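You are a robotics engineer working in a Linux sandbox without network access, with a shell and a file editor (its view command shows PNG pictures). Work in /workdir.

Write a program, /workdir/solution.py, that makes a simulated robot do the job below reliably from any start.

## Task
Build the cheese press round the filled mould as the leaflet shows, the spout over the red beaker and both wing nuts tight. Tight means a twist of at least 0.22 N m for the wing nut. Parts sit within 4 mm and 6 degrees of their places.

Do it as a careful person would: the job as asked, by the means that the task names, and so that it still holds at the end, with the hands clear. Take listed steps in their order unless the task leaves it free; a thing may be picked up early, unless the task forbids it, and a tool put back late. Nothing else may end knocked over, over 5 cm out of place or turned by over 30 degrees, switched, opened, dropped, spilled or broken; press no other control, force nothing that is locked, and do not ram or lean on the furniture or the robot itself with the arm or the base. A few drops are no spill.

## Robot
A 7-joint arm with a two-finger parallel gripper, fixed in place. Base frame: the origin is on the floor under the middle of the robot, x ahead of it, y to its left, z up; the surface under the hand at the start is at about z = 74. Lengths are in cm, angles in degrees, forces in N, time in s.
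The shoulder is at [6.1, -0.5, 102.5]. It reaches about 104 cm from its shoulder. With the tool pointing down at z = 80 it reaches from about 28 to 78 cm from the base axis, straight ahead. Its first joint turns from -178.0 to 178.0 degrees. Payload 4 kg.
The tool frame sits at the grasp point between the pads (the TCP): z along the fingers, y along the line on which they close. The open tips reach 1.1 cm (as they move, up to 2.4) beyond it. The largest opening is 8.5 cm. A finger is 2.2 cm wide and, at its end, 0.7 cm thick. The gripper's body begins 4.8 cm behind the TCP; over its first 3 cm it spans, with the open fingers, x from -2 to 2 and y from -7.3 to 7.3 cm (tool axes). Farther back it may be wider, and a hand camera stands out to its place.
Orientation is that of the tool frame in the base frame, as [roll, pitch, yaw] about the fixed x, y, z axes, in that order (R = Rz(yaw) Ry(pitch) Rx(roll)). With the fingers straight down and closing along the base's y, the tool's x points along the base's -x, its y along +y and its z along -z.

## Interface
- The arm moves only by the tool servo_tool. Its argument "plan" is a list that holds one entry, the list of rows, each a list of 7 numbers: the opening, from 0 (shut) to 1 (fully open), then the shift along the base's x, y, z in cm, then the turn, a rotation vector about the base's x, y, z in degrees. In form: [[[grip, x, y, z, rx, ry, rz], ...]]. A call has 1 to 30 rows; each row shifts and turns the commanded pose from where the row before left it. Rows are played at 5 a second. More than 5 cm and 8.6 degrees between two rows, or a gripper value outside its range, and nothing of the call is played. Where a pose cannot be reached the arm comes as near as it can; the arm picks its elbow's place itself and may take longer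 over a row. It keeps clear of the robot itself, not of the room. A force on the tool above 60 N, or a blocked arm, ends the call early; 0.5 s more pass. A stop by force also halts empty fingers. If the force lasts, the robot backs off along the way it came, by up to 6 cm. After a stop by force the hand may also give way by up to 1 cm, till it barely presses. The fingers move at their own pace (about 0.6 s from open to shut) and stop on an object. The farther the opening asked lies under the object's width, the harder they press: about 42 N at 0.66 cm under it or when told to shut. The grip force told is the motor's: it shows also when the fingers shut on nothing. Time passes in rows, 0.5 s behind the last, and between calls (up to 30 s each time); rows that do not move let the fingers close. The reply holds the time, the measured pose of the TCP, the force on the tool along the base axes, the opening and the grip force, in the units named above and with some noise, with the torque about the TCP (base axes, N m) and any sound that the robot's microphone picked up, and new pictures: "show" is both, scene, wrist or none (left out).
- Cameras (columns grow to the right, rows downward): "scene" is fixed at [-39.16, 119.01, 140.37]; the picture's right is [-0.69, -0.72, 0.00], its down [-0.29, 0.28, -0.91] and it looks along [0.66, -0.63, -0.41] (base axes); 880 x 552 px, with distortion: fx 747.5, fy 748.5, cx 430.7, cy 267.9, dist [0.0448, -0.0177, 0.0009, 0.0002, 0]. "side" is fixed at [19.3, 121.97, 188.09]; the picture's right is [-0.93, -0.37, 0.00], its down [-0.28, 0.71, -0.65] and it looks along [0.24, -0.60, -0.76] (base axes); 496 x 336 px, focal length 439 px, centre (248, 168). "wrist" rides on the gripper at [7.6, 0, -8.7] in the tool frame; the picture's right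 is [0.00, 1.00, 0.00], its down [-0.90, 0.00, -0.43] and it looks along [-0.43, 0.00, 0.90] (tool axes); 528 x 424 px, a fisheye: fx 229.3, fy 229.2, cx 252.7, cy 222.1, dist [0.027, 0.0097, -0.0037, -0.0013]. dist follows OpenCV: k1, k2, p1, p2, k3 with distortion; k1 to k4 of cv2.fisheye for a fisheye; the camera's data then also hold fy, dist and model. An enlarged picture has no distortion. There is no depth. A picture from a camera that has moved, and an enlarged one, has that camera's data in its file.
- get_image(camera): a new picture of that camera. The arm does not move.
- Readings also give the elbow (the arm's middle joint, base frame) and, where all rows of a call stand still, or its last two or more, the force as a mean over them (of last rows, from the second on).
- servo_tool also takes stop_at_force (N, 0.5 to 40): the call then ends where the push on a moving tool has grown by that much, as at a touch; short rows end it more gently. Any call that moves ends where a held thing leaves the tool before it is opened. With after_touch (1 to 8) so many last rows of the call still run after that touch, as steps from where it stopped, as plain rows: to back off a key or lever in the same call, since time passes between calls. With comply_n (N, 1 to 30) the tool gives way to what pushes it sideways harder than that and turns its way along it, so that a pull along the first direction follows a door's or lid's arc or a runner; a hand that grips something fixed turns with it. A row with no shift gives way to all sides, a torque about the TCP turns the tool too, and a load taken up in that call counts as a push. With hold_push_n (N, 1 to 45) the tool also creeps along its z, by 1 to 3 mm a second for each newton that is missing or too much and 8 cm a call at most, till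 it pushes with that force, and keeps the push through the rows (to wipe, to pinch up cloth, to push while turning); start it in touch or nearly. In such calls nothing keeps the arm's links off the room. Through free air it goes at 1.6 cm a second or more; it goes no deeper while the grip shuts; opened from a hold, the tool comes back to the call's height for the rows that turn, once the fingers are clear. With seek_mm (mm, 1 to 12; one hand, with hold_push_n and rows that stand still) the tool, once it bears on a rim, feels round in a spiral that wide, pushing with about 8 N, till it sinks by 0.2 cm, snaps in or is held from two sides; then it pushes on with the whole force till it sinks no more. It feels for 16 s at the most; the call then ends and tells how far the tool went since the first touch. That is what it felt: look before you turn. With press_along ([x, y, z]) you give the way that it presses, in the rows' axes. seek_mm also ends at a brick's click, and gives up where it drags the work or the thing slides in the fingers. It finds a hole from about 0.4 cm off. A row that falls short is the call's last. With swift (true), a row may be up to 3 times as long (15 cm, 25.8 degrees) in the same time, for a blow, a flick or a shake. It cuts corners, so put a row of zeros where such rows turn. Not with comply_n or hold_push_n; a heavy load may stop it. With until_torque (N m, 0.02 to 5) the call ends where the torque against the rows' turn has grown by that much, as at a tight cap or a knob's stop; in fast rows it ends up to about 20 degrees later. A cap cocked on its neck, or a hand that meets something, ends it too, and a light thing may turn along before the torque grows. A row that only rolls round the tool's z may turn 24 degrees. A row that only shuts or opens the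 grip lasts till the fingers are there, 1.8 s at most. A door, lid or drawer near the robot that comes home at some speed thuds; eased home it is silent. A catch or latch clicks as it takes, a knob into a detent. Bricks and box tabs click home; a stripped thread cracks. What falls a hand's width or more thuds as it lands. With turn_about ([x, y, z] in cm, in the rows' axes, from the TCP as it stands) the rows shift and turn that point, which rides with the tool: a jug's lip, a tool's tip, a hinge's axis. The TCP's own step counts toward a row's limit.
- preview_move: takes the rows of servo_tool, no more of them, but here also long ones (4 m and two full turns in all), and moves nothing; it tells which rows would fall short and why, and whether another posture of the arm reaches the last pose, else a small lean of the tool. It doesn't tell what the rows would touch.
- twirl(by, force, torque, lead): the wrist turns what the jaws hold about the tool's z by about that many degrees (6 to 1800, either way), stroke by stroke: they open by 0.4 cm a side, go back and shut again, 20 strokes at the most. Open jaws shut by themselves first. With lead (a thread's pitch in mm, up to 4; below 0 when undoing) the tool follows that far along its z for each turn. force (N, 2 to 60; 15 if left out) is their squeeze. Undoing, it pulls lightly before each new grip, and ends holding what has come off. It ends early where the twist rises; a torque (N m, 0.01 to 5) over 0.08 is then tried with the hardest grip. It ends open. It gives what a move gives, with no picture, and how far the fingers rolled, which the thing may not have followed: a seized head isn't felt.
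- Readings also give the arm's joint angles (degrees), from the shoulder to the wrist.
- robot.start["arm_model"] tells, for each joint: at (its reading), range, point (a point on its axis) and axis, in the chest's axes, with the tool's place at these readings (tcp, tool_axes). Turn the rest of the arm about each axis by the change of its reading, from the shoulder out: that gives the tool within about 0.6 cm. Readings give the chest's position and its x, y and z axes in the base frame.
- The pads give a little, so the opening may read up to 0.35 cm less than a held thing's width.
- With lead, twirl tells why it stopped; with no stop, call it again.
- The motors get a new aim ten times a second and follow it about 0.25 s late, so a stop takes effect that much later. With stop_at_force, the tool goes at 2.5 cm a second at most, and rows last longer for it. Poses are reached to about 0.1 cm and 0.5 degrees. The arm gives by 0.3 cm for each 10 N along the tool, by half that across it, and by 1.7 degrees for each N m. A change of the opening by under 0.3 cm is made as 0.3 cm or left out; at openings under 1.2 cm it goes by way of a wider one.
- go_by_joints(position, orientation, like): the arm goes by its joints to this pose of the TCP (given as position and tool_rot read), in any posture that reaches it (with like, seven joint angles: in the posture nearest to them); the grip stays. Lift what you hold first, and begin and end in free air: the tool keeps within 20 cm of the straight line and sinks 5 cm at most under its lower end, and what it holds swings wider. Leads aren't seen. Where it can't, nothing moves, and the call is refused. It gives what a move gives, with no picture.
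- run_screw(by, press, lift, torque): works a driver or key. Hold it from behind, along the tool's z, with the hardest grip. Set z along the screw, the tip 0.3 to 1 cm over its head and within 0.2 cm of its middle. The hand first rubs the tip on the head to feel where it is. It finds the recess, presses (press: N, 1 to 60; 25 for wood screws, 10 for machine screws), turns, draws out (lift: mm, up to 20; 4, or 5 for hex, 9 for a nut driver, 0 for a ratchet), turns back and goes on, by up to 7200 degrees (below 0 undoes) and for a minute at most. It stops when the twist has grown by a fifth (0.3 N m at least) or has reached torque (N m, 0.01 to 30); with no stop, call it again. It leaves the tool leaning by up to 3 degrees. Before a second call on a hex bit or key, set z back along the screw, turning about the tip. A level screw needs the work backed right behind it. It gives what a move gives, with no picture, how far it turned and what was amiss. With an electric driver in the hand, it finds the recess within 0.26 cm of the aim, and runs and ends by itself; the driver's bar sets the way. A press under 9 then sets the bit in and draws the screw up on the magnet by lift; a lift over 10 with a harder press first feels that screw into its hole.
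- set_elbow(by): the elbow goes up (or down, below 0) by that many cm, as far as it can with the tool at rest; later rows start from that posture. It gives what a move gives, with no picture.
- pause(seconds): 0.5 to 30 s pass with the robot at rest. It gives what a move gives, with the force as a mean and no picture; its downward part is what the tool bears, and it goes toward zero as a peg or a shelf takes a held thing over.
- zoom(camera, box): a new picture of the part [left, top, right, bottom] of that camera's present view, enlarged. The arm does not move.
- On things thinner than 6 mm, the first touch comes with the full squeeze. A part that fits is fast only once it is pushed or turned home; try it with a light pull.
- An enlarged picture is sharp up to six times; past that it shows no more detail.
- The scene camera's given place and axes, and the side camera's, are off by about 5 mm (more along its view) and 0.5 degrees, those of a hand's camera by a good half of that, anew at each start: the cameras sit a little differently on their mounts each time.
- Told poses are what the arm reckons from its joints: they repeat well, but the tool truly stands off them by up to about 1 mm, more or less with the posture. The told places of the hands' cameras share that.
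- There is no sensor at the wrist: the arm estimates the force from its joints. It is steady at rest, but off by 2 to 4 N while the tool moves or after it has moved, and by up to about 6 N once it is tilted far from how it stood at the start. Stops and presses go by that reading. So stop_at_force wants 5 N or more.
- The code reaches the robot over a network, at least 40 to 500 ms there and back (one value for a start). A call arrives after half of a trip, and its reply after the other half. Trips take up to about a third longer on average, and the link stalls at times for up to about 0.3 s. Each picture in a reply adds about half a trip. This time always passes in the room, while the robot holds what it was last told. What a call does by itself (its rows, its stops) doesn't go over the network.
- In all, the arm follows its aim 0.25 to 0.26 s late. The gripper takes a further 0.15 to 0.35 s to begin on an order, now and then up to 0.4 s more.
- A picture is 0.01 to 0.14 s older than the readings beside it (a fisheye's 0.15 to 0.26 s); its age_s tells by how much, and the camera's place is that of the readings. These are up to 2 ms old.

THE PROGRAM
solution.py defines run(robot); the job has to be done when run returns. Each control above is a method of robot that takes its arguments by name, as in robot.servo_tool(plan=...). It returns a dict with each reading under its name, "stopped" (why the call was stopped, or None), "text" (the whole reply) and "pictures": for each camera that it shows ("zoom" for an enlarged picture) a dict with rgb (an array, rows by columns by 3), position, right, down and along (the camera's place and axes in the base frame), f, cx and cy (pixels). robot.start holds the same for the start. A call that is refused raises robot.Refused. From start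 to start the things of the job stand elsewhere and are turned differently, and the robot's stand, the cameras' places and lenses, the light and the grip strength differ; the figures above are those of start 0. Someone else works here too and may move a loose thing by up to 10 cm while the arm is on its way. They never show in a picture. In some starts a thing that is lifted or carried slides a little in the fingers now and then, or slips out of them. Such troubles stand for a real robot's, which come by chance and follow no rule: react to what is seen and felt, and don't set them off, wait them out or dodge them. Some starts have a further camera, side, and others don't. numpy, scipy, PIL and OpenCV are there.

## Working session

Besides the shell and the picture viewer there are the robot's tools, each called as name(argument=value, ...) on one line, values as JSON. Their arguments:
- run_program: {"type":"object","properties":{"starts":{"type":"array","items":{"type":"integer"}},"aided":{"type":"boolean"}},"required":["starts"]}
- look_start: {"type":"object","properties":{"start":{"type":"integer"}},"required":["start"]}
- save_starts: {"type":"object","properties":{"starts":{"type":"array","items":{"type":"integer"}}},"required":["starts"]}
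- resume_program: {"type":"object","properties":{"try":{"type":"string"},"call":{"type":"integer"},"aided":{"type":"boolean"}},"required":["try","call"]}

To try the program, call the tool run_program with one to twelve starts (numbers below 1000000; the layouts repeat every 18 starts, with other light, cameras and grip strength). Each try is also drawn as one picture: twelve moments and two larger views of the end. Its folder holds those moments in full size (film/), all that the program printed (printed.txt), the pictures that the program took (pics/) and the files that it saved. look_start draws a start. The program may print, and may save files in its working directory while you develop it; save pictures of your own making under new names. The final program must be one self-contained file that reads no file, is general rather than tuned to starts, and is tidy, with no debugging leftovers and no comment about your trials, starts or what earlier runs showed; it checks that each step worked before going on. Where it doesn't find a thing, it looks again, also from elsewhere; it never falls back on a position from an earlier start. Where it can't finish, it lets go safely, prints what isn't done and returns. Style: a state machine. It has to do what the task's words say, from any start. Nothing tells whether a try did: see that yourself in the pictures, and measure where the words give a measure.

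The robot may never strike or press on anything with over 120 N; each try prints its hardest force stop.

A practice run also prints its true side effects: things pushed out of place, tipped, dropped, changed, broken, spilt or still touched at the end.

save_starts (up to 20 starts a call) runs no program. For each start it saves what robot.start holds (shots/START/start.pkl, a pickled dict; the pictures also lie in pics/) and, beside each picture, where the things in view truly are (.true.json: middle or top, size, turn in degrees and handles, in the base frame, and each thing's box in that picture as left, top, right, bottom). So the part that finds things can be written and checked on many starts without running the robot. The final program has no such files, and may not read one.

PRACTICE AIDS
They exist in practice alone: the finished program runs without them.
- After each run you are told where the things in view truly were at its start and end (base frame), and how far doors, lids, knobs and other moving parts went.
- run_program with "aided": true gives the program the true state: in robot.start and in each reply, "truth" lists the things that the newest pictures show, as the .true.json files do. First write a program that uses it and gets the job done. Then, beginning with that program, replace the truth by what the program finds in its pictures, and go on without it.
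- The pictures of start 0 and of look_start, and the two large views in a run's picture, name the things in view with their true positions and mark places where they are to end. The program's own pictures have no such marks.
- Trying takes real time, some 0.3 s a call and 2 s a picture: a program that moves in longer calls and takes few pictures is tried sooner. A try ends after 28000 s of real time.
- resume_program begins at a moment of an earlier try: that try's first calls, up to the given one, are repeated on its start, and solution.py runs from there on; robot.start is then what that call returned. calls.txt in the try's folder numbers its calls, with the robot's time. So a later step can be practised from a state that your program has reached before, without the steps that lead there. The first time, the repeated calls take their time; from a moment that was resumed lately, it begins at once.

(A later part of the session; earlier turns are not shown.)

```bash
cd /workdir && cat src/c_hand.py src/d_arm.py src/e_parts.py
```

```text
# ---------------------------------------------------------------- the hand

FULL_OPENING = 8.54
PAD_HALF_WIDTH = 1.1


def tip_reach(opening):
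    """How far the finger tips stand beyond the TCP at this opening."""
    return np.sqrt(5.75 ** 2 - (opening / 2 - 0.57) ** 2) - 3.3


def hand_axes(azimuth, tilt=0.0):
    """Fingers down with the camera toward the azimuth; a tilt points the fingers that way too."""
    return turn(0, 0, azimuth) @ turn(0, -tilt, 0) @ np.diag([1.0, -1.0, -1.0])


def hand_azimuth(R):
    return heading(R[:, 1]) + 90


def pad_edges():
    """The edges of the fully open pads that the hand's camera sees."""
    parts = []
    for side in (-1, 1):
        face, rubber, back = side * (FULL_OPENING / 2 + vec(0, 0.155, 0.662))
        parts += [segment((1.1, rubber, -2.4), (1.1, rubber, 0.6), 20),
                  segment((1.1, back, -2.4), (1.1, back, -0.3), 14),
                  segment((1.1, rubber, -2.657), (1.1, back, -2.657), 10),
                  segment((-1.1, face, -2.0), (-1.1, face, 0.6), 20),
                  segment((-0.6, face, 1.1), (0.6, face, 1.1), 14),
                  segment((1.0, rubber, 0.879), (1.0, back, 0.879), 10)]
    return np.vstack(parts)


@lru_cache(maxsize=None)
def hand_shape(opening):
    """The hand in the tool frame, as far as it stands in its camera's way."""
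    tip, half = tip_reach(opening), opening / 2
    solids = [box(-4, 2.15, -4.2, 4.2, -14, -4.65)]
    for side in (-1, 1):
        for x, inner, outer, rear, front in ((1.21, half - 0.1, half + 0.79, tip - 3.9, tip + 0.1),
                                             (0.89, half, half + 1.49, tip - 3.9, tip - 0.36),
                                             (2.15, half - 0.14, half + 4.0, -9.0, tip - 3.45),
                                             (2.15, half / 2, half + 0.1, -9.0, tip - 5.0)):
            solids.append(box(-x, x, *sorted((side * inner, side * outer)), rear, front))
    return Shape(solids)


@lru_cache(maxsize=None)
def hand_spheres(opening):
    """The hand and wrist as rows [centre, radius] in the tool frame; all but the pads have some margin."""
    tip, half = tip_reach(opening), opening / 2
    swing = tip - 1.1
    rows = [(0, 0, -z, 3.9) for z in (11, 14, 17)] + [(0, 0, -z, 4.8) for z in (21, 26, 31)]
    rows += [(0, y, z, 2.1) for y in (-1.7, 0, 1.7) for z in (-6.8, -8.5)]
    rows += [(-4.6, y, z, 1.4) for y in (-0.9, 0.9) for z in (-8.5, -9.7, -10.9)]
    rows += [(8.1, 0, -9.6, 2.9), (5.4, 0, -11.2, 1.2)] + [(6.2, y, -14.6, 2.0) for y in (-2.8, 0, 2.8)]
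    pads = []
    for side in (-1, 1):
        pads += [(x, side * (half + 0.35), tip - z, 0.35) for x in (-0.75, 0, 0.75) for z in (0.35, 1.1, 2, 3.2)]
        pads += [(0, side * (half + 0.65), tip - z, 0.75) for z in (1.3, 2.3, 3.3)]
        for x in (-0.9, 0.9):
            rows += [(x * 1.3, side * (half + 0.8), tip - 4.4, 0.9), (x, side * (half + 2.4), tip - 5.0, 0.85),
                     (x, side * (half / 2 + 4.3), 1.4 * swing - 6.9, 0.85), (x, side * 6.1, 2 * swing - 8.7, 0.85)]
    return np.vstack([pads, np.add(rows, (0, 0, 0, 0.3))])


# ---------------------------------------------------------------- the arm

TOLD_MOUNT = Pose((7.635, 0, -8.67), turn(0, -25.5, 0) @ turn(0, 0, 90))


class Setback(Exception):
    """A step did not go as it should; the state machine decides what follows."""


class Arm:
    """Moves, grips and takes pictures, and knows which poses it can reach."""

    def __init__(self, robot):
        self.robot = robot
        start = robot.start
        points = np.array(start["arm_model"]["point"])
        self.shoulder = vec(*start["chest position"]) + vec(*points[0, :2], points[1, 2])
        self.upper, self.fore = norm(points[3] - points[1]), norm(points[5] - points[3])
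        self.hand = norm(start["arm_model"]["tcp"] - points[5])
        self.lens = start["pictures"]["wrist"]
        self.opening, self.mount = FULL_OPENING, TOLD_MOUNT
        self.offset, self.bias = Pose((0, 0, 0)), np.zeros(3)
        self.read(start)
        self.aim = self.tool

    def read(self, reply):
        self.reply = reply
        told = Pose(reply["position"], Rotation.from_euler("xyz", reply["tool_rot"], degrees=True).as_matrix())
        self.tool = told.moved(self.bias) @ self.offset
        self.width, self.joints = reply["width"], vec(*reply["joint angles"])
        self.force, self.torque = vec(*reply["contact_force"]), vec(*reply["torque"])
        return reply

    # reach

    def bearing(self, point):
        return heading(point - self.shoulder)

    def posture(self, points, axes, bend=1):
        """Wrist, elbow and joint angles for arrays of tool poses, with the elbow on top.

        The wrist can be bent either way for the same pose: bend is the sign of the sixth joint."""
        wrist = points - self.hand * axes[:, :, 2]
        span = np.linalg.norm(wrist - self.shoulder, axis=1)
        line = unit(wrist - self.shoulder)
        left = unit(np.cross(UP, line))
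        cosine = np.clip((self.upper ** 2 + span ** 2 - self.fore ** 2) / (2 * self.upper * span), -1, 1)[:, None]
        upper = cosine * line + np.sqrt(1 - cosine ** 2) * np.cross(line, left)
        elbow = self.shoulder + self.upper * upper
        fore = unit(wrist - elbow)
        hinge = bend * unit(np.cross(fore, axes[:, :, 2]) + 1e-6 * left)

        def angle(a, b, axis):
            return np.degrees(np.arctan2((np.cross(a, b) * axis).sum(-1), (a * b).sum(-1)))

        joints = np.c_[np.degrees(np.arctan2(line[:, 1], line[:, 0])), angle(UP, upper, left), 0 * span,
                       angle(upper, fore, left), -angle(left, hinge, fore), angle(fore, axes[:, :, 2], hinge),
                       -angle(hinge, -axes[:, :, 1], axes[:, :, 2])]
        return wrist, elbow, joints

    def joints_at(self, pose, bend):
        return self.posture(pose.p[None], pose.R[None], bend)[2][0]

    def bend(self):
        """The way in which the wrist is bent now."""
        return min((1, -1), key=lambda bend: norm((self.joints - self.joints_at(self.tool, bend))[4:]))

    def slack(self, points, axes, bend=None):
        """How far each tool pose is inside the arm's limits, in about cm; below 0 it is out of reach.

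        With no bend given, the wrist may be bent either way."""
        if not bend:
            return np.maximum(self.slack(points, axes, 1), self.slack(points, axes, -1))
        wrist, _, joints = self.posture(points, axes, bend)
        span = np.linalg.norm(wrist - self.shoulder, axis=1)
        return np.min([self.upper + self.fore - 0.7 - span, span - 26.5,
                       ([140, 113, 155] - abs(joints[:, 4:])).min(1) / 4], axis=0)

    def slack_at(self, pose, bend=None):
        return float(self.slack(pose.p[None], pose.R[None], bend)[0])

    def is_wound(self):
        """Whether a wrist joint is near its end or the shoulder has twisted far from the usual posture."""
        return max(abs(self.joints[[4, 6]])) > 168 or abs(self.joints[0] - self.joints_at(self.tool, 1)[0]) > 75

    def headroom(self, pose, most):
        """How far, up to the most, the tool can rise from this pose."""
        return next((rise for rise in np.arange(most, 2, -0.5) if self.slack_at(pose.moved(rise * UP)) > -0.2), 2)

    def roll(self):
        """About how far the last joint has turned the hand from the arm's bearing, where it tells."""
        return self.joints[6] if abs(self.joints[4]) < 90 else None

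    def between(self, a, b, step, degrees, roll=None):
        """Poses from a to b, as arrays. Long ways arch round the shoulder, and the hand turns the
        way round that the last joint allows; roll is that joint's angle at a, if known."""
        start, end = self.bearing(a.p), self.bearing(b.p)
        first, last = start + wrap(hand_azimuth(a.R) - start), end + wrap(hand_azimuth(b.R) - end)
        if roll is not None:
            first += 360 * round((start + roll - first) / 360)
        level = turn(0, 0, -first) @ a.R
        lean = rotvec_of(turn(0, 0, -last) @ b.R @ level.T)
        radii = [norm((pose.p - self.shoulder)[:2]) for pose in (a, b)]
        arches = norm((b.p - a.p)[:2]) > 12
        length = norm(b.p - a.p)
        if arches:
            length = norm(vec(np.radians(end - start) * max(radii), radii[1] - radii[0], b.p[2] - a.p[2]))
        count = int(max(1, np.ceil(length / step), np.ceil(np.hypot(last - first, norm(lean)) / degrees)))
        t = np.linspace(0, 1, count + 1)[:, None]
        axes = (Rotation.from_rotvec((first + t * (last - first)) * UP, degrees=True)
                * Rotation.from_rotvec(t * lean, degrees=True)).as_matrix() @ level
        points = a.p + t * (b.p - a.p)
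        if arches:
            angle = np.radians(start + t * (end - start))
            points[:, :2] = self.shoulder[:2] + (radii[0] + t * np.diff(radii)) * np.c_[np.cos(angle), np.sin(angle)]
        return points, axes

    # motion

    def play(self, points, axes, rest=0, **options):
        """Leads the tool through the poses. Gives whether a stop ended it early."""
        grip = self.opening / FULL_OPENING
        turns = Rotation.from_matrix(axes[1:] @ axes[:-1].transpose(0, 2, 1)).as_rotvec(degrees=True)
        shifts = np.diff(points + axes @ self.offset.inv().p, axis=0)
        rows = np.c_[np.full(len(turns), grip), shifts, turns].tolist() + [[grip] + [0.0] * 6] * rest
        for first in range(0, len(rows), 30):
            reply = self.read(self.robot.servo_tool(plan=[rows[first:first + 30]], **options))
            if reply["stopped"] or "out of reach" in reply["text"]:
                self.aim = self.tool
                if "row's line" in (reply["stopped"] or ""):
                    line = unit(points[-1] - points[0])
                    self.aim = Pose(points[0] + line * (line @ (self.tool.p - points[0])), axes[-1])
                return True
        self.aim = Pose(points[-1], axes[-1])
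        return False

    def move(self, *goals, step=3.5, degrees=8.2, **options):
        """Moves from goal to goal, halting briefly at each. Gives whether a stop ended it early."""
        legs = [self.between(a, b, step, degrees, None if index else self.roll())
                for index, (a, b) in enumerate(zip((self.aim,) + goals, goals))]
        return self.play(np.vstack([leg[0] for leg in legs]), np.vstack([leg[1] for leg in legs]), **options)

    def go(self, *goals, **options):
        """Moves through free air, where the arm's reading tells how well it follows its aim."""
        if self.move(*goals, rest=2, **options):
            raise Setback("the arm was stopped on its way: " + (self.reply["stopped"] or "out of reach"))
        twist = rotvec_of(self.tool.R @ self.aim.R.T)
        self.aim = Pose((self.aim.p + 2 * self.tool.p) / 3, turn(*(twist / 2)) @ self.aim.R)

    def settle(self, goal):
        """Goes to a near goal and corrects till the tool reads as being there."""
        for _ in range(3):
            self.go(goal, step=1.2)
            if norm(self.tool.p - goal.p) < 0.025:
                break

    def feel(self, goal, force, step, enough=0.0):
        """Moves toward the goal till something holds the tool up. Gives how far short it stays."""
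        short = np.inf
        while self.move(goal, step=step, stop_at_force=force):
            before, short = short, norm(self.aim.p - goal.p)
            if short < enough or short > before - 0.12:
                return short
        return 0.0

    def screw(self, centre, degrees, pace=8.3, **options):
        """Leads the tool clockwise down an upright thread through the centre.

        Gives how far it has turned, and whether a stop ended it early."""
        before = hand_azimuth(self.tool.R)
        angles = np.linspace(0, degrees, 2 + int(degrees / pace))[:, None] * UP
        turns = Rotation.from_rotvec(-angles, degrees=True).as_matrix()
        stopped = self.play(centre + turns @ (self.aim.p - centre) - angles * PITCH / 360, turns @ self.aim.R, **options)
        return degrees - wrap(hand_azimuth(self.tool.R) - before + degrees), stopped

    def raise_elbow(self):
        top = self.posture(self.tool.p[None], self.tool.R[None])[1][0]
        if norm(self.reply["elbow"] - top) > 14:
            self.read(self.robot.set_elbow(by=30))
            self.aim = self.tool

    def unwind(self, goal):
        """Goes by the joints to a pose high over the table and the usual posture, if there is a way."""
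        told = goal @ self.offset.inv()
        orientation = Rotation.from_matrix(told.R).as_euler("xyz", degrees=True)
        with suppress(self.robot.Refused):
            self.read(self.robot.go_by_joints(position=told.p.tolist(), orientation=orientation.tolist(),
                                              like=self.joints_at(goal, 1).tolist()))
            self.aim = self.tool

    def pause(self, seconds):
        self.read(self.robot.pause(seconds=seconds))

    def grip(self, opening):
        self.opening = float(np.clip(opening, 0, FULL_OPENING))
        self.read(self.robot.servo_tool(plan=[[[self.opening / FULL_OPENING] + [0.0] * 6]]))

    def unload(self, opening, centre):
        """Opens the fingers. Gives the clockwise twist about the centre that they bore till then."""
        force, torque = self.force, self.torque
        self.grip(opening)
        return float((torque - self.torque + np.cross(self.tool.p - centre, force - self.force) / 100)[2])

    # pictures

    def zoom(self, box):
        height, width = self.lens["rgb"].shape[:2]
        box = np.clip(np.round(box), 0, [width, height, width, height]).astype(int).tolist()
        picture = self.robot.zoom(camera="wrist", box=box)["pictures"]["zoom"]
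        told = camera_of(picture) @ TOLD_MOUNT.inv()
        drift = told.p - self.reply["position"] - self.bias
        self.bias, self.aim, self.tool = self.bias + drift, self.aim.moved(drift), told @ self.offset
        camera, hand = self.sight(self.tool)
        return View(picture, camera, [hand])

    def look_at(self, points, margin):
        """An enlarged picture that holds these points, as far as it can, with a margin in cm."""
        local = (self.tool @ self.mount).inv() @ np.atleast_2d(points)
        ahead = unit(local)[:, 2] > 0.55
        local = local[ahead] if ahead.any() else vec(0, 0, 3 * margin + 1)[None]
        ring = margin * np.array([toward(a) for a in range(0, 360, 45)])
        local = (local[:, None] + ring).reshape(-1, 3)
        lens = self.lens
        matrix = np.array([[lens["f"], 0, lens["cx"]], [0, lens["fy"], lens["cy"]], [0, 0, 1]])
        pixels = cv2.fisheye.distortPoints((local[:, :2] / local[:, 2:])[None], matrix, vec(*lens["dist"]))[0]
        low, high = pixels.min(0), pixels.max(0)
        half = np.clip((high - low) / 2, 30, 190)
        return self.zoom([*((low + high) / 2 - half), *((low + high) / 2 + half)])

    def sight(self, tool):
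        """Where the camera is with the tool at this pose, and the hand that stands in its way."""
        return tool @ self.mount, Thing(hand_shape(round(self.width, 1)), tool)

    def sees(self, points, tool, obstacles=()):
        """Which of the points the camera would see with the tool at this pose."""
        camera, hand = self.sight(tool)
        seen = unit(camera.inv() @ points)[:, 2] > 0.62
        for thing in [hand, *obstacles]:
            seen[seen] = ~thing.hides(camera.p, points[seen])
        return seen

    def calibrate_camera(self):
        """Finds where the hand's camera truly sits from the edges of the open pads."""
        edges = pad_edges()
        pads = Shape([], [edges])
        views = [self.look_at(self.tool @ edges[edges[:, 1] * side > 0, :3], 1.1) for side in (-1, 1)]
        for view in views:
            view.camera, view.hand = self.mount, []
        shifts = (lattice(0.8, 0.8, 1.0, step=0.06) * [1, 1, 2]) @ self.mount.R.T
        pose = best_shift(views, pads, Pose((0, 0, 0)), shifts, 0.05)
        pose, support = fit_pose(views, pads, pose, vec(1, 1, 1, 0.4, 0.4, 0.4), reaches=(0.13, 0.08, 0.05, 0.035))
        if support > 0.75:
            self.mount = pose.inv() @ self.mount
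        return support > 0.75

    def calibrate_tool(self, views, shape, pose):
        """Finds how the hand stands off its told pose, from views of an upright shape. Gives the shape's pose."""
        def stood(x):
            return pose @ upright(x[6:9], x[9])

        def posed(x, view):
            tool = view.hand[0].pose
            return tool @ nudge(x).inv() @ tool.inv() @ stood(x)

        spread = vec(0.1, 0.1, 0.15, 0.2, 0.2, 0.2, 0.3, 0.3, 0.2, 1)
        best, support = adjust(views, shape, posed, np.zeros(10), spread, (), (0.5, 0.3, 0.15, 0.08, 0.06))
        if support < 0.6:
            raise Setback("the pictures of the base do not agree")
        self.offset, self.aim, self.tool = (frame @ nudge(best) for frame in (self.offset, self.aim, self.tool))
        return stood(best)


def camera_of(picture):
    u, _, v = np.linalg.svd(np.transpose([picture["right"], picture["down"], picture["along"]]))
    return Pose(picture["position"], u @ v)


# ---------------------------------------------------------------- the parts

ROD_X, ROD_RADIUS, ROD_TOP = 10.0, 0.39, 23.0
BOARD_TOP = 4.72
NUT_SPAN, PITCH = 4.5, 0.125
STROKE_MARGIN = 12
GRAZING = -0.04
STANDING = Pose((0, 0, 0))


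class Kind(Shape):
    """A part's shape, standing on z = 0, with its colour and the period of its turns about z.

    Its key, if it has one, is the small piece that shows how it is turned."""

    def __init__(self, name, colour, period, solids, marks=(), faint=()):
        super().__init__(solids, marks, faint)
        self.name, self.colour, self.period = name, colour, period
        self.radius, self.height = np.hypot(*self.points[:, :2].T).max(), self.points[:, 2].max()
        self.holds, self.rolls, self.key = [], (0,), None
        self.lying, self.lying_holds = [], []

    @cached_property
    def spheres(self):
        """Rows [centre, radius] that roughly fill the part."""
        step = 1.5 if self.radius > 3 else 0.8
        low, high = self.bounds
        points = lattice(*(high - low + step) / 2, step=step) + (low + high) / 2
        radii = np.minimum(step / 2, 0.35 - self.distance(points))
        edge = self.points[::1 + len(self.points) // 80]
        return np.vstack([np.c_[points, radii][radii > -0.2], np.c_[edge, np.zeros(len(edge))]])

    def can_lie(self, slope, holds):
        """Adds a way to lie, with the axis rising toward -y by this slope, and the holds on the part as it lies so.

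        A part that is laid down is laid in the first of these ways."""
        tipped = turn(90 - slope, 0, 0)
        self.lying.append(Pose((0, self.height / 2, -(self.points @ tipped[2]).min()), tipped))
        for hold in holds:
            hold.tool = self.lying[-1].inv() @ hold.tool
        self.lying_holds += holds

    def footprint(self, rest):
        return cv2.contourArea(cv2.convexHull((rest @ self.points)[:, :2].astype(np.float32)))

    def twins(self, pose):
        """The poses in which the part looks just as in this one."""
        ends = [pose] + [pose @ Pose(self.height * UP, turn(180, 0, 0))] * (self is SPRING and pose.lean > 45)
        return [end @ upright((0, 0, 0), yaw) for end in ends for yaw in range(0, 360, self.period or 15)]


class Hold:
    """Where the tool stands in a part's frame to grip it, and how much that way is disliked."""

    def __init__(self, tool, width, gap, cost):
        self.tool, self.width, self.opening, self.cost = tool, width, width + gap, cost


def hold_at(spot, azimuth, tilt, low, high, width, gap, cost=0.0):
    """A hold on an upright face at the spot, with the pads between the heights low and high."""
    axes = hand_axes(azimuth, tilt)
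    points = (lattice(PAD_HALF_WIDTH + 0.01, 0, 1.21, step=0.1) + (tip_reach(width) - 1.2) * UP) @ axes.T
    height = low - points[:, 2].min()
    middle = points[points[:, 2] + height < high].mean(0)
    return Hold(Pose((spot[0] - middle[0], spot[1] - middle[1], height), axes), width, gap, cost)


def holds(spot, azimuths, low, high, width, gap, best_tilt, cost=0.0):
    return [hold_at(spot, azimuth, tilt, low, high, width, gap, cost + ((tilt - best_tilt) / 22) ** 2)
            for azimuth in azimuths for tilt in (-30, -22, -14, -6, 2, 10, 18, 26, 34, 42, 50, 56, 60, 64, 68)]


class Stroke:
    """How the hand turns a wing nut: from the azimuth first, clockwise through the span, at this tilt.

    Half turns are all made by the wing tips; quarter turns by the tips and by one wing's faces in turn."""

    def __init__(self, first, span, tilt):
        self.first, self.span = first, span
        self.tips = tips_hold(tilt)
        axes = hand_axes(0, tilt)
        self.faces = Hold(Pose(vec(-0.9, 0, 1.4) - axes @ vec(0.45, 0, tip_reach(0.4) + 0.2), axes), 0.4, 6.3, 0)

    def next(self, nut):
        """The hold on the nut for the next stroke, and how far that stroke can turn it."""
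        behind = (self.first + STROKE_MARGIN - nut.yaw - 90) % self.span
        azimuth = self.first + STROKE_MARGIN - behind
        hold = self.tips if abs(wrap(azimuth - nut.yaw, 180)) > 45 else self.faces
        tool = upright(nut.p, azimuth - hand_azimuth(hold.tool.R)) @ hold.tool
        return Hold(nut.inv() @ tool, hold.width, hold.opening - hold.width, 0), self.span + STROKE_MARGIN - behind


def tips_hold(tilt, side=0, slope=0):
    """A hold on a nut's wing tips, from one side or the other, with the line of the grip sloping by so many degrees."""
    hold = hold_at((0, 0), 90 + side, tilt, 0.5, NUT.height, NUT_SPAN, 2.2, abs(tilt) / 20 + abs(slope) / 5)
    hold.tool = Pose(1.5 * UP, turn(0, slope, 0)) @ hold.tool.moved(-1.5 * UP)
    return hold


class Nut(Thing):
    """A wing nut on its rod, with the stroke that turns it and the twist that it has last withstood."""

    def __init__(self, pose, stroke):
        super().__init__(NUT, pose)
        self.stroke, self.twist, self.stalls = stroke, 0.0, 0
        self.seated = self.tight = False

    def advance(self, degrees):
        self.pose = upright(self.pose.p - PITCH * degrees / 360 * UP, self.pose.yaw - degrees)


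def at(x, y):
    return Pose((x, y, 0))


def bar(name, colour, half_width, thickness, hole):
    return Kind(name, colour, 180, [box(-12.47, 12.47, -half_width, half_width, 0, thickness)],
                [circle(hole, thickness, (x, 0)) for x in (-ROD_X, 0, ROD_X)])


def wing(yaw):
    corners = [(0.8, 0.2), (2.1, 0.78), (2.25, 2.0), (2.17, 2.23), (1.95, 2.35), (1.42, 2.35), (0.8, 1.34)]
    return Prism(corners, -0.2, 0.2, Pose((0, 0, 0), turn(0, 0, yaw) @ turn(90, 0, 0)))


BASE = Kind("base", "light wood", 360,
            [box(-13.5, 13.5, -8.5, 8.5, 0, BOARD_TOP), box(-4.2, 4.2, -16, -8.3, 0, 1.3)]
            + [Tube(ROD_RADIUS, 4, ROD_TOP, frame=at(x, 0)) for x in (-ROD_X, ROD_X)],
            [circle(7.36, BOARD_TOP), circle(2.96, 1.3, (0, -12.1))]
            + [circle(0.31, ROD_TOP + 0.1, (x, 0)) for x in (-ROD_X, ROD_X)])
BEAKER = Kind("beaker", "red", 0, [Tube(2.8, 0, 3.52, 2.49), Tube(2.6, 0, 0.36)], [circle(2.47, 0.37)])
PAN = Kind("pan", "pale", 360, [Tube(7.16, 0, 2.22, 6.93), Tube(7.0, 0, 0.31),
                                Tube(0.37, 7.0, 10.55, frame=Pose((0, 0, 1.26), turn(90, 0, 0)))])
PLATE = Kind("draining plate", "blue", 180,
             [Tube(6.72, 0, 0.78), Tube(5.29, 0.6, 1.1, 5.1),
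              box(5.84, 6.33, -1.18, 1.18, 0.6, 4.15), box(-6.33, -5.84, -1.18, 1.18, 0.6, 4.15)])
MOULD = Kind("mould", "pale", 0, [Tube(5.0, 0, 6.52, 4.68), Tube(4.8, 0.1, 4.2)])
FOLLOWER = Kind("follower", "pale", 0, [Tube(4.6, 0, 1.16)], faint=[Tube(1.1, 1.0, 3.6)])
PUSHER = Kind("pusher", "light wood", 0, [Tube(2.2, 0, 3.27)])
PRESSURE_BAR = bar("pressure bar", "light wood", 1.99, 1.7, 0.47)
TOP_BAR = bar("top bar", "dark wood", 1.96, 1.56, 0.52)
CUP = Kind("spring cup", "black", 0, [Tube(1.495, 0, 1.14, 1.27), Tube(1.35, 0, 0.2, 0.45)])
SPRING = Kind("spring", "pale", 0, [Coil(1.06, 0.1, 3.48, 0.83)])
WASHER = Kind("washer", "brass", 0, [Tube(1.19, 0, 0.68, 0.45)])
NUT = Kind("wing nut", "pale", 180, [Tube(0.86, 0, 1.4, 0.41), wing(0), wing(180)])
GAUGE = Kind("gauge rod", "any", 0, [Tube(0.79, 8.3, 9.75), Tube(0.37, 0, 8.4)])
HOLDER = Kind("gauge holder", "dark wood", 90, [box(-2.48, 2.48, -2.48, 2.48, 0, 3.45)])

BEAKER.holds = holds((0, 0), [0], 1.1, 3.6, 5.6, 2.2, 20) + holds((-0.3, 0), [0], 1.7, 3.6, 5.6, 1.6, 20, cost=1)
PAN.holds = [hold for angle in range(-60, 241, 15)
             for hold in holds(7.05 * toward(angle), [angle - 90, angle + 90], 0.7, 2.2, 0.3, 2.1, 5)]
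PLATE.holds = (holds((6.1, 0), [-90, 90], 1.7, 4.2, 0.5, 1.9, 10)
               + holds((6.1, 0), [0, 180], 1.6, 4.2, 2.4, 2.0, 10, cost=0.5))
MOULD.holds = holds((4.85, 0), [-90, 90], 4.55, 6.6, 0.3, 2.1, 5)
FOLLOWER.holds = holds((0, 0), [0], 1.5, 3.6, 2.2, 2.0, 20)
PUSHER.holds = holds((0, 0), [0], 0.9, 3.4, 4.4, 2.0, 20)
for _bar in (PRESSURE_BAR, TOP_BAR):
    _bar.holds = [hold for x in (-6, -4, -2, 0, 2, 4, 6) for low, gap, cost in ((0.25, 1.8, 0), (0.7, 1.1, 1))
                  for hold in holds((x, 0), [0], low, _bar.height, 4.0, gap, 15, cost + (x / 3) ** 2)]
CUP.holds = holds((0, 0), [0], 0.18, 1.2, 3.0, 1.8, 34)
SPRING.holds = holds((0, 0), [0], 1.3, 3.5, 2.2, 1.8, 34)
WASHER.holds = holds((0, 0), [0], GRAZING, 0.8, 2.4, 1.8, 30)
NUT.holds = holds((0, 0), [90], 0.5, NUT.height, NUT_SPAN, 1.8, 10)
GAUGE.holds = holds((0, 0), [0], 8.0, 9.8, 1.6, 1.8, 18)
SPRING.can_lie(0, holds((0, -0.8), [-90, 90], 0.1, 2.2, 2.2, 1.8, 15) + holds((0, -0.8), [-90, 90], 0.6, 1.5, 2.2, 0.9, 15, 2)
               + holds((0.5, 0), [0, 180], 0.5, 2.2, 3.6, 1.3, 15, 2))
GAUGE.can_lie(2.9, holds((0, -4.1), [-90, 90], GRAZING, 1.6, 1.6, 1.8, 15))
NUT.can_lie(0, holds((0, -0.8), [-90, 90], GRAZING, 0.35, NUT_SPAN, 1.8, 15))
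NUT.can_lie(-34, holds((0, -0.45), [-90, 90], GRAZING, 0.6, NUT_SPAN, 1.8, 15, 3))
NUT.rolls = (0, -14, 14)
PAN.key, PLATE.key = Shape(PAN.solids[2:]), Shape(PLATE.solids[2:])


class Step:
    """A part of the leaflet: its place on the base, the height of the mouth that takes it, and how far
    that mouth may be from its own place."""

    def __init__(self, kind, x, y, z, mouth=ROD_TOP + 0.1, play=0.07):
        self.kind, self.place, self.depth, self.play = kind, vec(x, y, z), mouth - z, play


def pair(kind, z):
    return [Step(kind, x, 0, z) for x in (-ROD_X, ROD_X)]


STEPS = [Step(BEAKER, 0, -12.1, 0.9, 1.3), Step(PAN, 0, 0, 4.3, BOARD_TOP), Step(PLATE, 0, 0, 4.7, 6.55, 0.2),
         Step(MOULD, 0, 0, 5.4, 5.9, 0.25), Step(FOLLOWER, 0, 0, 9.6, 12.05, 0.3), Step(PUSHER, 0, 0, 10.8, 13.2, 0.3),
         Step(PRESSURE_BAR, 0, 0, 14.2), *pair(CUP, 16.0), *pair(SPRING, 16.25), Step(TOP_BAR, 0, 0, 19.85),
         *pair(WASHER, 21.45), *pair(NUT, 22.9), Step(GAUGE, 0, 0, 14.2, 21.41, 0.1)]
```

```bash
cd /workdir && cat src/f_sight.py src/g_plan.py
```

```text
# ---------------------------------------------------------------- finding things

ON_TABLE = vec(0.5, 0.5, 0.01, 0.01, 0.01, 4)


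def match_outline(view, field, kind, rest, pixel, level):
    """The score and pose with which the silhouette of the kind on this rest fits the field best near the pixel.

    The field is 1 on the kind's colour, -1 on bare table and 0 elsewhere."""
    points, middle = rest @ kind.points, view.on_level(pixel, level)
    radius, height = np.hypot(*points[:, :2].T).max(), points[:, 2].max()
    cell = float(np.clip(radius / 16, 0.12, 0.6))
    slant = norm((middle - view.camera.p)[:2]) / (view.camera.p[2] - level)
    half = int((radius + min(height, 9) * min(slant, 1.5) / 2) / cell) + 5
    slide = int(max(1.5, 0.6 * radius) / cell)
    side = np.arange(-half - slide, half + slide + 1) * cell
    ground = middle + np.dstack([*np.meshgrid(side, side), np.zeros((len(side),) * 2)])
    found = cv2.remap(field, view.project(ground).astype(np.float32), None, cv2.INTER_LINEAR)
    window = ground[slide:-slide, slide:-slide]
    spot = view.on_level(pixel, level + min(height, 5) / 2) * [1, 1, 0] + level * UP
    best = (-1.0, None)
    for yaw in np.arange(0, (kind.period or 1) if rest is STANDING else 360, 5 if radius > 4.5 else 10):
        pose = upright(spot, yaw) @ rest
        into = pose.inv()
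        inside = kind.hides(into @ view.camera.p, into @ window.reshape(-1, 3)).reshape(window.shape[:2])
        around = (cv2.dilate(inside.astype(np.uint8), np.ones((7, 7))) > 0) & ~inside
        if inside.any() and around.any():
            template = (inside / inside.sum() - around / around.sum()).astype(np.float32) / 2
            _, score, _, (column, row) = cv2.minMaxLoc(cv2.matchTemplate(found, template, cv2.TM_CCORR))
            if score > best[0]:
                best = (score, pose.moved(vec(column - slide, row - slide, 0) * cell))
    return best


def best_roll(kind, pose, fit):
    """The best of the fits that start from the pose at each of the kind's rolls. A lying pose is given unrolled."""
    fits = []
    for roll in kind.rolls:
        rolled = upright((0, 0, 0), roll)
        found, support = fit(pose @ rolled)
        fits.append((found if found.lean < 45 else found @ rolled.inv(), support))
    return max(fits, key=lambda pair: pair[1])


def sightings(view, colours, level, known):
    """Things that rest on the level and are not among the known ones. colours tells for each kind sought its colour.

    Gives (merit, thing) for each, the best first; silhouette and edges count 1 each at the most."""
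    free = ~view.covered(view.hand + list(known))
    table = view.colours["table"] & free
    inner = cv2.findNonZero(cv2.erode(table.astype(np.uint8), np.ones((7, 7))))
    if inner is None:
        return []
    top = cv2.fillConvexPoly(np.zeros(table.shape, np.uint8), cv2.convexHull(inner), 1)
    crack = int(np.clip(0.2 * view.f / (view.camera.p[2] - level), 2, 9)) * 2 + 1
    found = []
    for colour in sorted(set(colours.values())):
        mask = cv2.morphologyEx((view.colours[colour] & free).astype(np.uint8), cv2.MORPH_CLOSE,
                                cv2.getStructuringElement(cv2.MORPH_ELLIPSE, (crack, crack)))
        field = mask.astype(np.float32) - (table & (mask == 0))
        _, labels, stats, pixels = cv2.connectedComponentsWithStats(mask & top)
        for label in np.flatnonzero(stats[1:, 4] > 25) + 1:
            if view.rays(pixels[label])[2] > -0.35:
                continue
            area = stats[label, 4] / view.pixels_per_cm(view.on_level(pixels[label], level + 1)) ** 2
            rivals = [(kind, rest) for kind in colours if colours[kind] == colour
                      for rest in [STANDING] + kind.lying if 0.3 < area / kind.footprint(rest) < 4.5]
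            border = cv2.dilate((labels == label).astype(np.uint8), np.ones((9, 9))) > (labels == label)
            for kind, rest in rivals if table[border].mean() > 0.2 else ():
                score, pose = match_outline(view, field, kind, rest, pixels[label], level)
                if score > 0.48:
                    pose, support = best_roll(kind, pose, lambda start: fit_pose([view], kind, start, ON_TABLE, known,
                                                                                 reaches=(0.5, 0.25, 0.12, 0.07)))
                    found.append((score + support, Thing(kind, pose)))
    return sorted(found, key=lambda sighting: -sighting[0])


# ---------------------------------------------------------------- planning

LIFT = 4.0
REGRASP_COST = 8.0


class Transfer:
    """One carry: the hold, the part's poses at both ends, and how far the hand rises over each."""

    def __init__(self, hold, start, finish):
        self.hold, self.cost, self.final = hold, hold.cost + start[0] + finish[0], True
        (self.source, self.lift), (self.target, self.entry) = start[1:], finish[1:]

    def turn_back(self):
        self.target, self.entry, self.final = self.source, self.lift, False


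def cheapest(transfers):
    return min(filter(None, transfers), key=lambda transfer: transfer.cost, default=None)


class Planner:
    """Finds holds and routes that the arm can reach and that touch none of the obstacles."""

    def __init__(self, arm, level, obstacles):
        self.arm, self.level, self.obstacles = arm, level, obstacles

    def gaps(self, centres, radii):
        """How far each sphere is from the table and the obstacles; exact up to 4 cm."""
        radii = np.broadcast_to(radii, centres.shape[:-1])
        gaps = centres[..., 2] - self.level - radii
        low, high = (centres - radii[..., None]).min((0, 1)) - 4, (centres + radii[..., None]).max((0, 1)) + 4
        for thing in self.obstacles:
            first, last = thing.kind.bounds
            middle, half = thing.pose @ ((first + last) / 2), abs(thing.pose.R) @ (last - first) / 2
            if np.all(middle + half > low) and np.all(middle - half < high):
                near = (abs(centres - middle) - half).max(-1) < radii + 4
                gaps[near] = np.minimum(gaps[near], thing.distance(centres[near]) - radii[near])
        return gaps

    def clearance(self, points, axes, spheres):
        """For each tool pose, the least gap of the forearm and of the spheres that ride with the tool."""
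        wrist, elbow, _ = self.arm.posture(points, axes)
        forearm = wrist[:, None] + vec(0.25, 0.5, 0.75)[:, None] * (elbow - wrist)[:, None]
        centres = np.hstack([points[:, None] + spheres[:, :3] @ axes.transpose(0, 2, 1), forearm])
        return self.gaps(centres, np.r_[spheres[:, 3], 6.5, 7.5, 8.5]).min(1)

    def is_free(self, pose, spheres, margin):
        return self.arm.slack_at(pose) > 0 and self.clearance(pose.p[None], pose.R[None], spheres)[0] > margin

    # holds

    def rate(self, poses, hold, rise):
        """The cost of each of the part's poses for this hold, with the hand coming from rise above it."""
        tools = [pose @ hold.tool for pose in poses]
        points, axes = np.array([tool.p for tool in tools]), np.array([tool.R for tool in tools])
        usual, reverse = (np.minimum(self.arm.slack(points, axes, bend), self.arm.slack(points + rise * UP, axes, bend))
                          for bend in (1, -1))
        slack = np.where(usual > 0, usual, reverse)
        costs = np.full(len(poses), np.inf)
        rows = np.flatnonzero((slack > 0) & (axes[:, 2, 2] < -0.3))
        if len(rows):
            heights = np.r_[0, np.linspace(1, rise, 2 + int(rise / 2))]
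            column = (points[rows, None] + heights[:, None] * UP).reshape(-1, 3)
            gaps = self.clearance(column, np.repeat(axes[rows], len(heights), 0), hand_spheres(hold.opening))
            gaps = gaps.reshape(len(rows), -1)
            _, _, _, _, twist, bend, roll = self.arm.posture(points[rows], axes[rows])[2].T
            cost = (5 * np.maximum(0, 1.1 - gaps[:, 1:].min(1)) + 0.4 * np.maximum(0, 3 - slack[rows])
                    + (roll / 130) ** 2 + (twist / 130) ** 2 + 0.08 * np.maximum(0, 30 - bend) + 4 * (usual[rows] <= 0))
            costs[rows] = np.where(gaps.min(1) > 0.05, cost, np.inf)
        return costs

    @staticmethod
    def rise(kind, pose, hold, least):
        """How far the hand has to rise from the hold till the fingers are over the part."""
        tips = (pose @ hold.tool @ hand_spheres(hold.opening)[:, :3])[:, 2].min()
        return max(least, (pose @ kind.points)[:, 2].max() - tips + 1.6)

    def ends(self, kind, poses, holds, least):
        """For each hold that works on the part at one of the poses: its cost, the best pose and the hand's rise."""
        found = {}
        for hold in holds if poses else ():
            highest = max(poses, key=lambda pose: -(pose.R @ hold.tool.R)[2, 2])
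            rise = self.rise(kind, highest, hold, least)
            costs = self.rate(poses, hold, rise)
            if np.isfinite(costs.min()):
                found[hold] = (costs.min(), poses[costs.argmin()], rise)
        return found

    @staticmethod
    def join(starts, finishes):
        return cheapest(Transfer(hold, start, finishes[hold]) for hold, start in starts.items() if hold in finishes)

    def transfer(self, part, holds, finishes, spots):
        """The best way to take the part toward one of the finishes: at once, or to one of the spots for a new hold."""
        kind = part.kind
        starts = self.ends(kind, kind.twins(part.pose), dict.fromkeys([*holds, *finishes]), LIFT)
        best = self.join(starts, finishes)
        for spot in spots if finishes else ():
            if best and best.cost < min(hold.cost for hold in finishes) + REGRASP_COST + 2:
                break
            first = self.join(starts, self.ends(kind, kind.twins(spot), starts, LIFT))
            second = first and self.join(self.ends(kind, kind.twins(spot), finishes, LIFT), finishes)
            if second:
                first.cost, first.final = first.cost + second.cost + REGRASP_COST, False
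                best = cheapest([best, first])
        return best

    def stroke(self, place):
        """The best way to turn a nut that stands at this place, from there to well down the rod."""
        options = []
        for span in (180, 90):
            for tilt in (0, 8, 16, 22, 28, 34, 42):
                for middle in (0, -15, 15, -30, 30, -45, 45):
                    stroke = Stroke(self.arm.bearing(place) + middle + (span - STROKE_MARGIN) / 2, span, tilt)
                    poses = [upright(place - depth * UP, yaw) for depth in (0, 1)
                             for yaw in np.linspace(-span, STROKE_MARGIN, 9) + stroke.first - 90]
                    cost = self.rate(poses, stroke.tips, 2).max() + tilt / 20 + (span < 180) * 3
                    options.append((cost, stroke))
        cost, stroke = min(options, key=lambda option: option[0])
        return stroke if np.isfinite(cost) else None

    def tightening(self, nut):
        """The best hold for a few short strokes on a nut at this pose."""
        poses = [upright(nut.p, nut.yaw - angle) for angle in (0, 15, 30)]
        holds = [tips_hold(tilt, side, slope) for tilt in (-22, -16, -8, 0, 8, 16, 22, 28, 34)
                 for side in (0, 180) for slope in (-24, -16, -8, 0, 8, 16, 24)]
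        costs = [self.rate(poses, hold, LIFT).max() + hold.cost for hold in holds]
        return holds[np.argmin(costs)] if np.isfinite(min(costs)) else None

    # routes

    def route(self, start, goal, spheres, bend):
        """Poses by way of which the tool gets to the goal, the goal included.

        If a bend is given, the wrist keeps it all the way."""
        arm, nodes = self.arm, [start, goal]
        if arm.slack_at(goal, bend) < min(-0.5, arm.slack_at(start, bend)):
            return None
        for end in (start, goal):
            out, left = toward(arm.bearing(end.p)), toward(arm.bearing(end.p) + 90)
            nodes += [end.moved(a * out + b * left + c * UP) for c in (0, 5, 11, 19)
                      for a, b in ((0, 0), (-8, 0), (-17, 0), (8, 0), (-4, 11), (-4, -11)) if a or b or c]
        for bearing in np.linspace(arm.bearing(start.p), arm.bearing(goal.p), 3):
            for axes in arm.between(start, goal, 1e3, 70)[1]:
                nodes += [Pose(arm.shoulder * [1, 1, 0] + radius * toward(bearing) + (self.level + height) * UP, axes)
                          for radius, height in ((38, 22), (50, 22), (40, 33), (55, 33))]
        points, axes = np.array([node.p for node in nodes]), np.array([node.R for node in nodes])
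        room, slack = self.clearance(points, axes, spheres), arm.slack(points, axes, bend)
        for wanted in (3.0, 1.0):
            keep = np.r_[0, 1, 2 + np.flatnonzero((room[2:] > min(wanted, max(room[:2].min(), 1.0))) & (slack[2:] > 0.5))]
            turns = np.einsum("aij,bij->ab", axes[keep], axes[keep])
            lengths = 6 + np.hypot(np.linalg.norm(points[keep, None] - points[keep], axis=2),
                                   np.degrees(np.arccos(np.clip((turns - 1) / 2, -1, 1))) / 2.5)
            checked = set()
            for _ in range(250):
                total, before = dijkstra(lengths, indices=0, return_predecessors=True)
                if not np.isfinite(total[1]):
                    break
                way = [1]
                while way[0]:
                    way.insert(0, before[way[0]])
                for a, b in zip(way, way[1:]):
                    if (a, b) not in checked:
                        leg = arm.between(nodes[keep[a]], nodes[keep[b]], 1.5, 6, None if a else arm.roll())
                        away = np.linalg.norm(leg[0][:, None] - points[:2], axis=2)
                        allowed = np.minimum(room[:2] - 0.15, 0.7 * room[:2]) + 0.15 * wanted * np.maximum(0, away - 6)
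                        needed = np.minimum(wanted, allowed.min(1))
                        twists = np.diff(arm.posture(*leg, bend)[2][:, 4]) if bend else 0
                        if (np.any(arm.slack(*leg, bend) < min(0, *slack[:2]) - 0.01) or np.any(abs(twists) > 25)
                                or np.any(self.clearance(*leg, spheres) < needed)):
                            lengths[a, b] = 0
                            break
                        checked.add((a, b))
                else:
                    return [nodes[keep[index]] for index in way[1:]]
        return None
```

```bash
cd /workdir && cat src/h_bench.py
```

```text
# ---------------------------------------------------------------- the bench

TABLE_LEVEL = 74.0
SEATED = vec(0.3, 0.3, 0.1, 0.5, 0.5, 3)
LOOSE_KINDS = [BEAKER, PAN, PLATE, MOULD, FOLLOWER, PUSHER, PRESSURE_BAR, TOP_BAR, HOLDER] + 2 * [CUP, SPRING, WASHER, NUT]
CELLS = np.dstack(np.meshgrid(np.arange(10.0, 135), np.arange(-75.0, 115)))


class Bench:
    """What stands where on the table, as far as the hand's camera has shown it."""

    def __init__(self, arm):
        self.arm, self.level = arm, TABLE_LEVEL
        self.press, self.loose, self.nuts, self.leaflet = None, [], [], []
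        self.missing = [BASE] + LOOSE_KINDS
        self.bare, self.seen = (np.zeros(CELLS.shape[:2], bool) for _ in range(2))

    def things(self, *without):
        return [thing for thing in [self.press] + self.loose + self.nuts if thing and thing not in without]

    def planner(self, *without):
        return Planner(self.arm, self.level, self.things(*without) + self.leaflet)

    def attach(self, thing):
        """Makes a loose thing a part of the press; a nut stays a thing of its own."""
        self.loose.remove(thing)
        if thing.kind is NUT:
            self.nuts.append(thing)
        else:
            self.press.kind = Shape(self.press.kind.solids + [Thing(thing.kind, self.press.pose.inv() @ thing.pose)])

    def mouth(self, step, eye):
        """The edges that the eye sees round the opening which takes the step's part."""
        edges = self.press.edges(eye)
        offsets = edges[:, :3] - self.press.pose @ (step.place + step.depth * UP)
        return edges[(offsets[:, 2] > -1.3) & (offsets[:, 2] < 0.3)
                     & (np.hypot(*offsets[:, :2].T) < max(5.3, step.kind.radius + 0.8))]

    def spots(self, part, rest):
        """Poses on the open table, within easy reach, where the part could be set down on this rest."""
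        kind, planner = part.kind, self.planner(part)
        inside = cv2.distanceTransform(self.top, cv2.DIST_L2, 3)
        points = np.dstack([CELLS, np.full(inside.shape, self.level)])[::2, ::2][inside[::2, ::2] > min(kind.radius, 5) + 3]
        room = np.min([thing.distance(points + 0.5 * UP) for thing in planner.obstacles], axis=0)
        merits = (np.minimum(room, kind.radius + 9) - 0.02 * np.linalg.norm(points - part.pose.p, axis=1)
                  - 0.3 * np.maximum(0, abs(np.linalg.norm((points - self.arm.shoulder)[:, :2], axis=1) - 52) - 8)
                  - 10 * np.maximum(0, min(kind.radius, 7) + 1.5 - room))
        for _ in range(5):
            point = points[merits.argmax()]
            merits[np.linalg.norm(points - point, axis=1) < 10] = -np.inf
            for yaw in range(0, (kind.period or 1) if rest is STANDING else 360, 30):
                pose = upright(point, yaw) @ rest
                outline = pose @ kind.points
                columns, rows = np.clip(np.round(outline[:, :2] - CELLS[0, 0]).astype(int), 0, np.flip(inside.shape) - 1).T
                if inside[rows, columns].min() > 1 and min(thing.distance(outline).min() for thing in planner.obstacles) > 1.0:
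                    yield pose

    def transfer(self, part, step):
        """The next carry for the part: toward its seat if it stands, and else toward standing on the table."""
        kind, planner = part.kind, self.planner(part)
        seat = self.press.pose @ Pose(step.place)
        holds, goals = kind.holds, kind.twins(seat)
        if kind is NUT:
            stroke = self.stroke(seat.p)
            holds, goals = [stroke.tips], [upright(seat.p, stroke.first - 90)]
        lies = part.pose.lean > 45
        if kind is GAUGE and lies:
            holds = kind.lying_holds
        finishes = planner.ends(kind, goals, holds, step.depth + 1.2)
        if kind is GAUGE:
            return planner.transfer(part, holds, finishes, self.spots(part, kind.lying[0]) if lies else ())
        if not lies:
            return planner.transfer(part, kind.holds, finishes, self.spots(part, STANDING))
        spots = [kind.twins(spot) for spot in self.spots(part, STANDING)]
        handy = [twins for twins in spots if planner.ends(kind, twins, finishes, LIFT)]
        options = (planner.transfer(part, kind.lying_holds, planner.ends(kind, sum(some, []), kind.lying_holds, LIFT),
                                    self.spots(part, kind.lying[0])) for some in (handy, spots))
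        transfer = next(filter(None, options), None)
        if transfer:
            transfer.cost, transfer.final = transfer.cost + 4 * REGRASP_COST, False
        return transfer

    def stroke(self, place, *without):
        stroke = self.planner(*without).stroke(place)
        if not stroke:
            raise Setback("the hand cannot turn a nut on this rod")
        return stroke

    def close_up(self, points):
        """A picture of these points, wide enough to show what is round them."""
        return self.arm.look_at(points, max(1.5, 6 - np.ptp(points, axis=0).max() / 2))

    # the survey

    def station(self, bearing, radius):
        """A pose high over the table from which the camera looks straight down."""
        return Pose(self.arm.shoulder * [1, 1, 0] + radius * toward(bearing) + (self.level + 35) * UP,
                    hand_axes(bearing, 25))

    def overlook(self, point):
        """The station from which the camera looks down on the point, a little from the side."""
        return self.station(self.arm.bearing(point), np.clip(norm((point - self.arm.shoulder)[:2]) - 12, 30, 56))

    def forget(self):
        """Takes all loose things as missing, so that they are sought anew."""
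        self.missing = [kind for kind in self.missing + [thing.kind for thing in self.loose] if kind is not GAUGE]
        self.loose = []

    def scan(self, any_colour):
        """Looks over the table under the camera, tile by tile, for the things still missing."""
        camera = (self.arm.tool @ self.arm.mount).p
        ground = upright((*camera[:2], self.level), self.arm.bearing(camera))
        for x, y in ((-7, -16), (-7, 16), (28, -18), (28, 18)):
            view = self.arm.look_at(ground @ (vec(x, y, 0) + lattice(21, 21, 0, step=21)), 0)
            self.map_table(view)
            self.collect(view, any_colour)

    def map_table(self, view):
        points = np.dstack([CELLS, np.full(self.bare.shape, self.level)])
        shown = view.shows(points.reshape(-1, 3)).reshape(self.bare.shape)
        self.seen |= shown
        self.bare |= shown & (sample(view.colours["table"].astype(np.float32), view.project(points)) > 0.9)

    def sightings(self, view, any_colour):
        colours = {kind: "any" if any_colour else kind.colour for kind in self.missing}
        return sightings(view, colours, self.level, self.things())

    def collect(self, view, any_colour):
        """Takes a closer look at whatever in the view might be one of the missing things."""
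        tried = []
        for merit, guess in self.sightings(view, any_colour):
            middle = guess.points.mean(0)
            if (merit < 0.95 or not self.missing or any(norm(middle - other) < 2 for other in tried)
                    or any(thing.distance(middle) < 0.3 for thing in self.things())):
                continue
            tried.append(middle)
            points = guess.points[guess.points[:, 2] < self.level + 8]
            close = self.close_up(np.vstack([points, 2 * guess.pose.p - points]) if guess.kind is PAN else points)
            for merit, thing in self.sightings(close, any_colour):
                if merit > 1.25 and norm(thing.points.mean(0) - middle) < 1.5 + 0.4 * guess.kind.radius:
                    self.add(thing, close, any_colour)
                    break

    def add(self, thing, view, lenient):
        if thing.kind.key:
            pose, clear = key_turn(view, thing.kind, thing.pose, self.things())
            if not clear and not lenient:
                return
            thing.pose = fit_pose([view], thing.kind, pose, ON_TABLE, self.things())[0]
        self.missing.remove(thing.kind)
        if thing.kind is BASE:
            pose = fit_pose([view], BASE, thing.pose, vec(0.5, 0.5, 0.5, 0.01, 0.01, 1), reaches=(0.5, 0.3, 0.2, 0.1))[0]
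            self.press, self.level = Thing(Shape([Thing(BASE, STANDING)]), pose), pose.p[2]
        else:
            self.loose.append(thing)
        if thing.kind is HOLDER:
            gauge = Thing(GAUGE, thing.pose.moved(0.5 * UP))
            if self.measure(gauge, self.close_up(gauge.points), within=0.5)[1] > 0.4:
                self.loose.append(gauge)
            else:
                self.missing.append(GAUGE)

    def outline_table(self):
        """Finds the table's outline and, as an obstacle, the large thing on it that is no part."""
        _, labels, stats, _ = cv2.connectedComponentsWithStats(cv2.erode(self.bare.astype(np.uint8), np.ones((2, 2))))
        hull = cv2.convexHull(np.argwhere(labels == 1 + stats[1:, 4].argmax())[:, ::-1])
        self.top = cv2.fillConvexPoly(np.zeros(self.bare.shape, np.uint8), hull, 1)
        points = np.dstack([CELLS, np.full(self.bare.shape, self.level + 0.5)])
        unknown = (self.top > 0) & self.seen & ~self.bare
        for thing in self.things():
            unknown &= thing.distance(points) > 3
        count, labels, stats, _ = cv2.connectedComponentsWithStats(
            cv2.morphologyEx(unknown.astype(np.uint8), cv2.MORPH_OPEN, np.ones((5, 5))))
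        self.leaflet = []
        for label in range(1, count):
            if stats[label, 4] > 150:
                hull = cv2.convexHull((CELLS[labels == label][:, None] + lattice(1, 1, step=1)).reshape(-1, 2).astype(np.float32))
                corners = cv2.approxPolyDP(hull, 0.7, True)[:, 0]
                self.leaflet.append(Thing(Shape([Prism(corners, 0, 30)]), Pose(self.level * UP)))

    # measuring

    def measure(self, thing, view, within=1.2):
        """Fits the thing to the view, up to so many cm from where it was. Gives the pose and support.

        A large thing's size in the view also tells its height."""
        def fit(start):
            pose = best_shift([view], kind, start, lattice(within, within, 0, step=0.1), 0.07, others)
            return fit_pose([view], kind, pose, ON_TABLE + vec(0, 0, 0.1 * (kind.radius > 2.5), 0, 0, 0), others)

        kind, others = thing.kind, self.things(thing)
        return best_roll(kind, thing.pose, fit)

    def examine(self, part, least, within):
        """Looks for a part on the press, with at least this support and within so many cm of its place.

        Gives its pose, turned as it truly is, or None, and whether the view tells that turn clearly."""
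        view, others = self.close_up(part.points), self.things(part)
        shape = Shape(part.kind.solids, part.kind.marks)
        for play in (0.3, 0.6, 0):
            pose = best_shift([view], shape, part.pose, lattice(play, play, 0, step=0.075), 0.07, others)
            pose, support = fit_pose([view], shape, pose, SEATED, others)
            if support >= least and norm(pose.p - part.pose.p) < within:
                return key_turn(view, part.kind, upright(pose.p, part.pose.yaw), others) if part.kind.key else (part.pose, True)
        return None, False

    def measure_nut(self, nut, anew=False):
        """Updates how far a nut on its rod is turned and, if anew, where it stands. Gives how far it lagged."""
        others = self.things(nut)
        for turns in (range(-16, 61, 4), range(-88, 91, 3)):
            view = self.close_up(nut.points)
            pose = best_turn(view, NUT, nut.pose, turns, others)
            pose = best_shift([view], NUT, pose, lattice(0.3, 0.3, 0, step=0.04), 0.05, others)
            pose, support = fit_pose([view], NUT, pose, vec(0.1, 0.1, 0.01, 1.5, 1.5, 8), others,
                                     expected=upright(pose.p, pose.yaw))
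            if support > 0.52:
                break
        if support < 0.42:
            raise Setback("the wing nut does not sit on its rod as it should")
        lag = wrap(pose.yaw - nut.pose.yaw, 180)
        nut.advance(-lag)
        if anew:
            nut.pose = nut.pose.moved((pose.p - nut.pose.p) * [1, 1, 0])
        return lag

    def around_base(self, pose):
        """All that may hide the base's edges if it stands at this pose."""
        return self.things(self.press) + [Thing(part.kind, pose @ part.pose) for part in self.press.kind.solids[1:]]

    def fit_base(self, view, start, within, step):
        pose = best_shift([view], BASE, start, lattice(within, within, 0, step=step), 0.7 * step, self.around_base(start))
        return fit_pose([view], BASE, pose, vec(0.3, 0.3, 0.02, 0.01, 0.01, 10 * step), self.around_base(pose),
                        expected=upright((*pose.p[:2], self.level), pose.yaw), reaches=(2.5 * step, *FINE[1:]))

    def measure_base(self):
        """Updates where the press stands from the edges of its base. Gives how far it has moved."""
        press, before = self.press, self.press.pose
        points = before @ BASE.points
        seen = self.arm.sees(points, self.arm.tool, self.around_base(before))
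        pose, support = self.fit_base(self.close_up(points[seen]), before, 0.8, 0.1)
        if support < 0.6:
            view = self.arm.look_at(points, 11)
            pose, support = max([(pose, support)] + [self.fit_base(view, before @ upright((0, 0, 0), yaw), 12, 0.3)
                                                     for yaw in range(-32, 33, 4)], key=lambda fit: fit[1])
        if support < 0.45:
            raise Setback("the press is not where it was")
        for thing in [press] + self.nuts:
            thing.pose = pose @ before.inv() @ thing.pose
        return norm(pose.p - before.p)

    def measure_mouth(self, step):
        """How far the opening that takes the step's part stands off its place on the base."""
        arm, others = self.arm, self.things(self.press)
        edges = self.mouth(step, (arm.tool @ arm.mount).p)
        edges = edges[arm.sees(edges[:, :3], arm.tool, others)]
        if len(edges) < 15:
            return np.zeros(3)
        view, mouth = arm.look_at(edges[:, :3], 1.5), Shape([], [edges])
        pose = best_shift([view], mouth, STANDING, lattice(step.play, step.play, 0, step=0.02), 0.03, others)
        pose, support = fit_pose([view], mouth, pose, vec(step.play, step.play, 0.01, 1e-4, 1e-4, 1e-4), others,
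                                 expected=STANDING, reaches=(0.08, 0.06))
        return pose.p if support > 0.4 else np.zeros(3)
```

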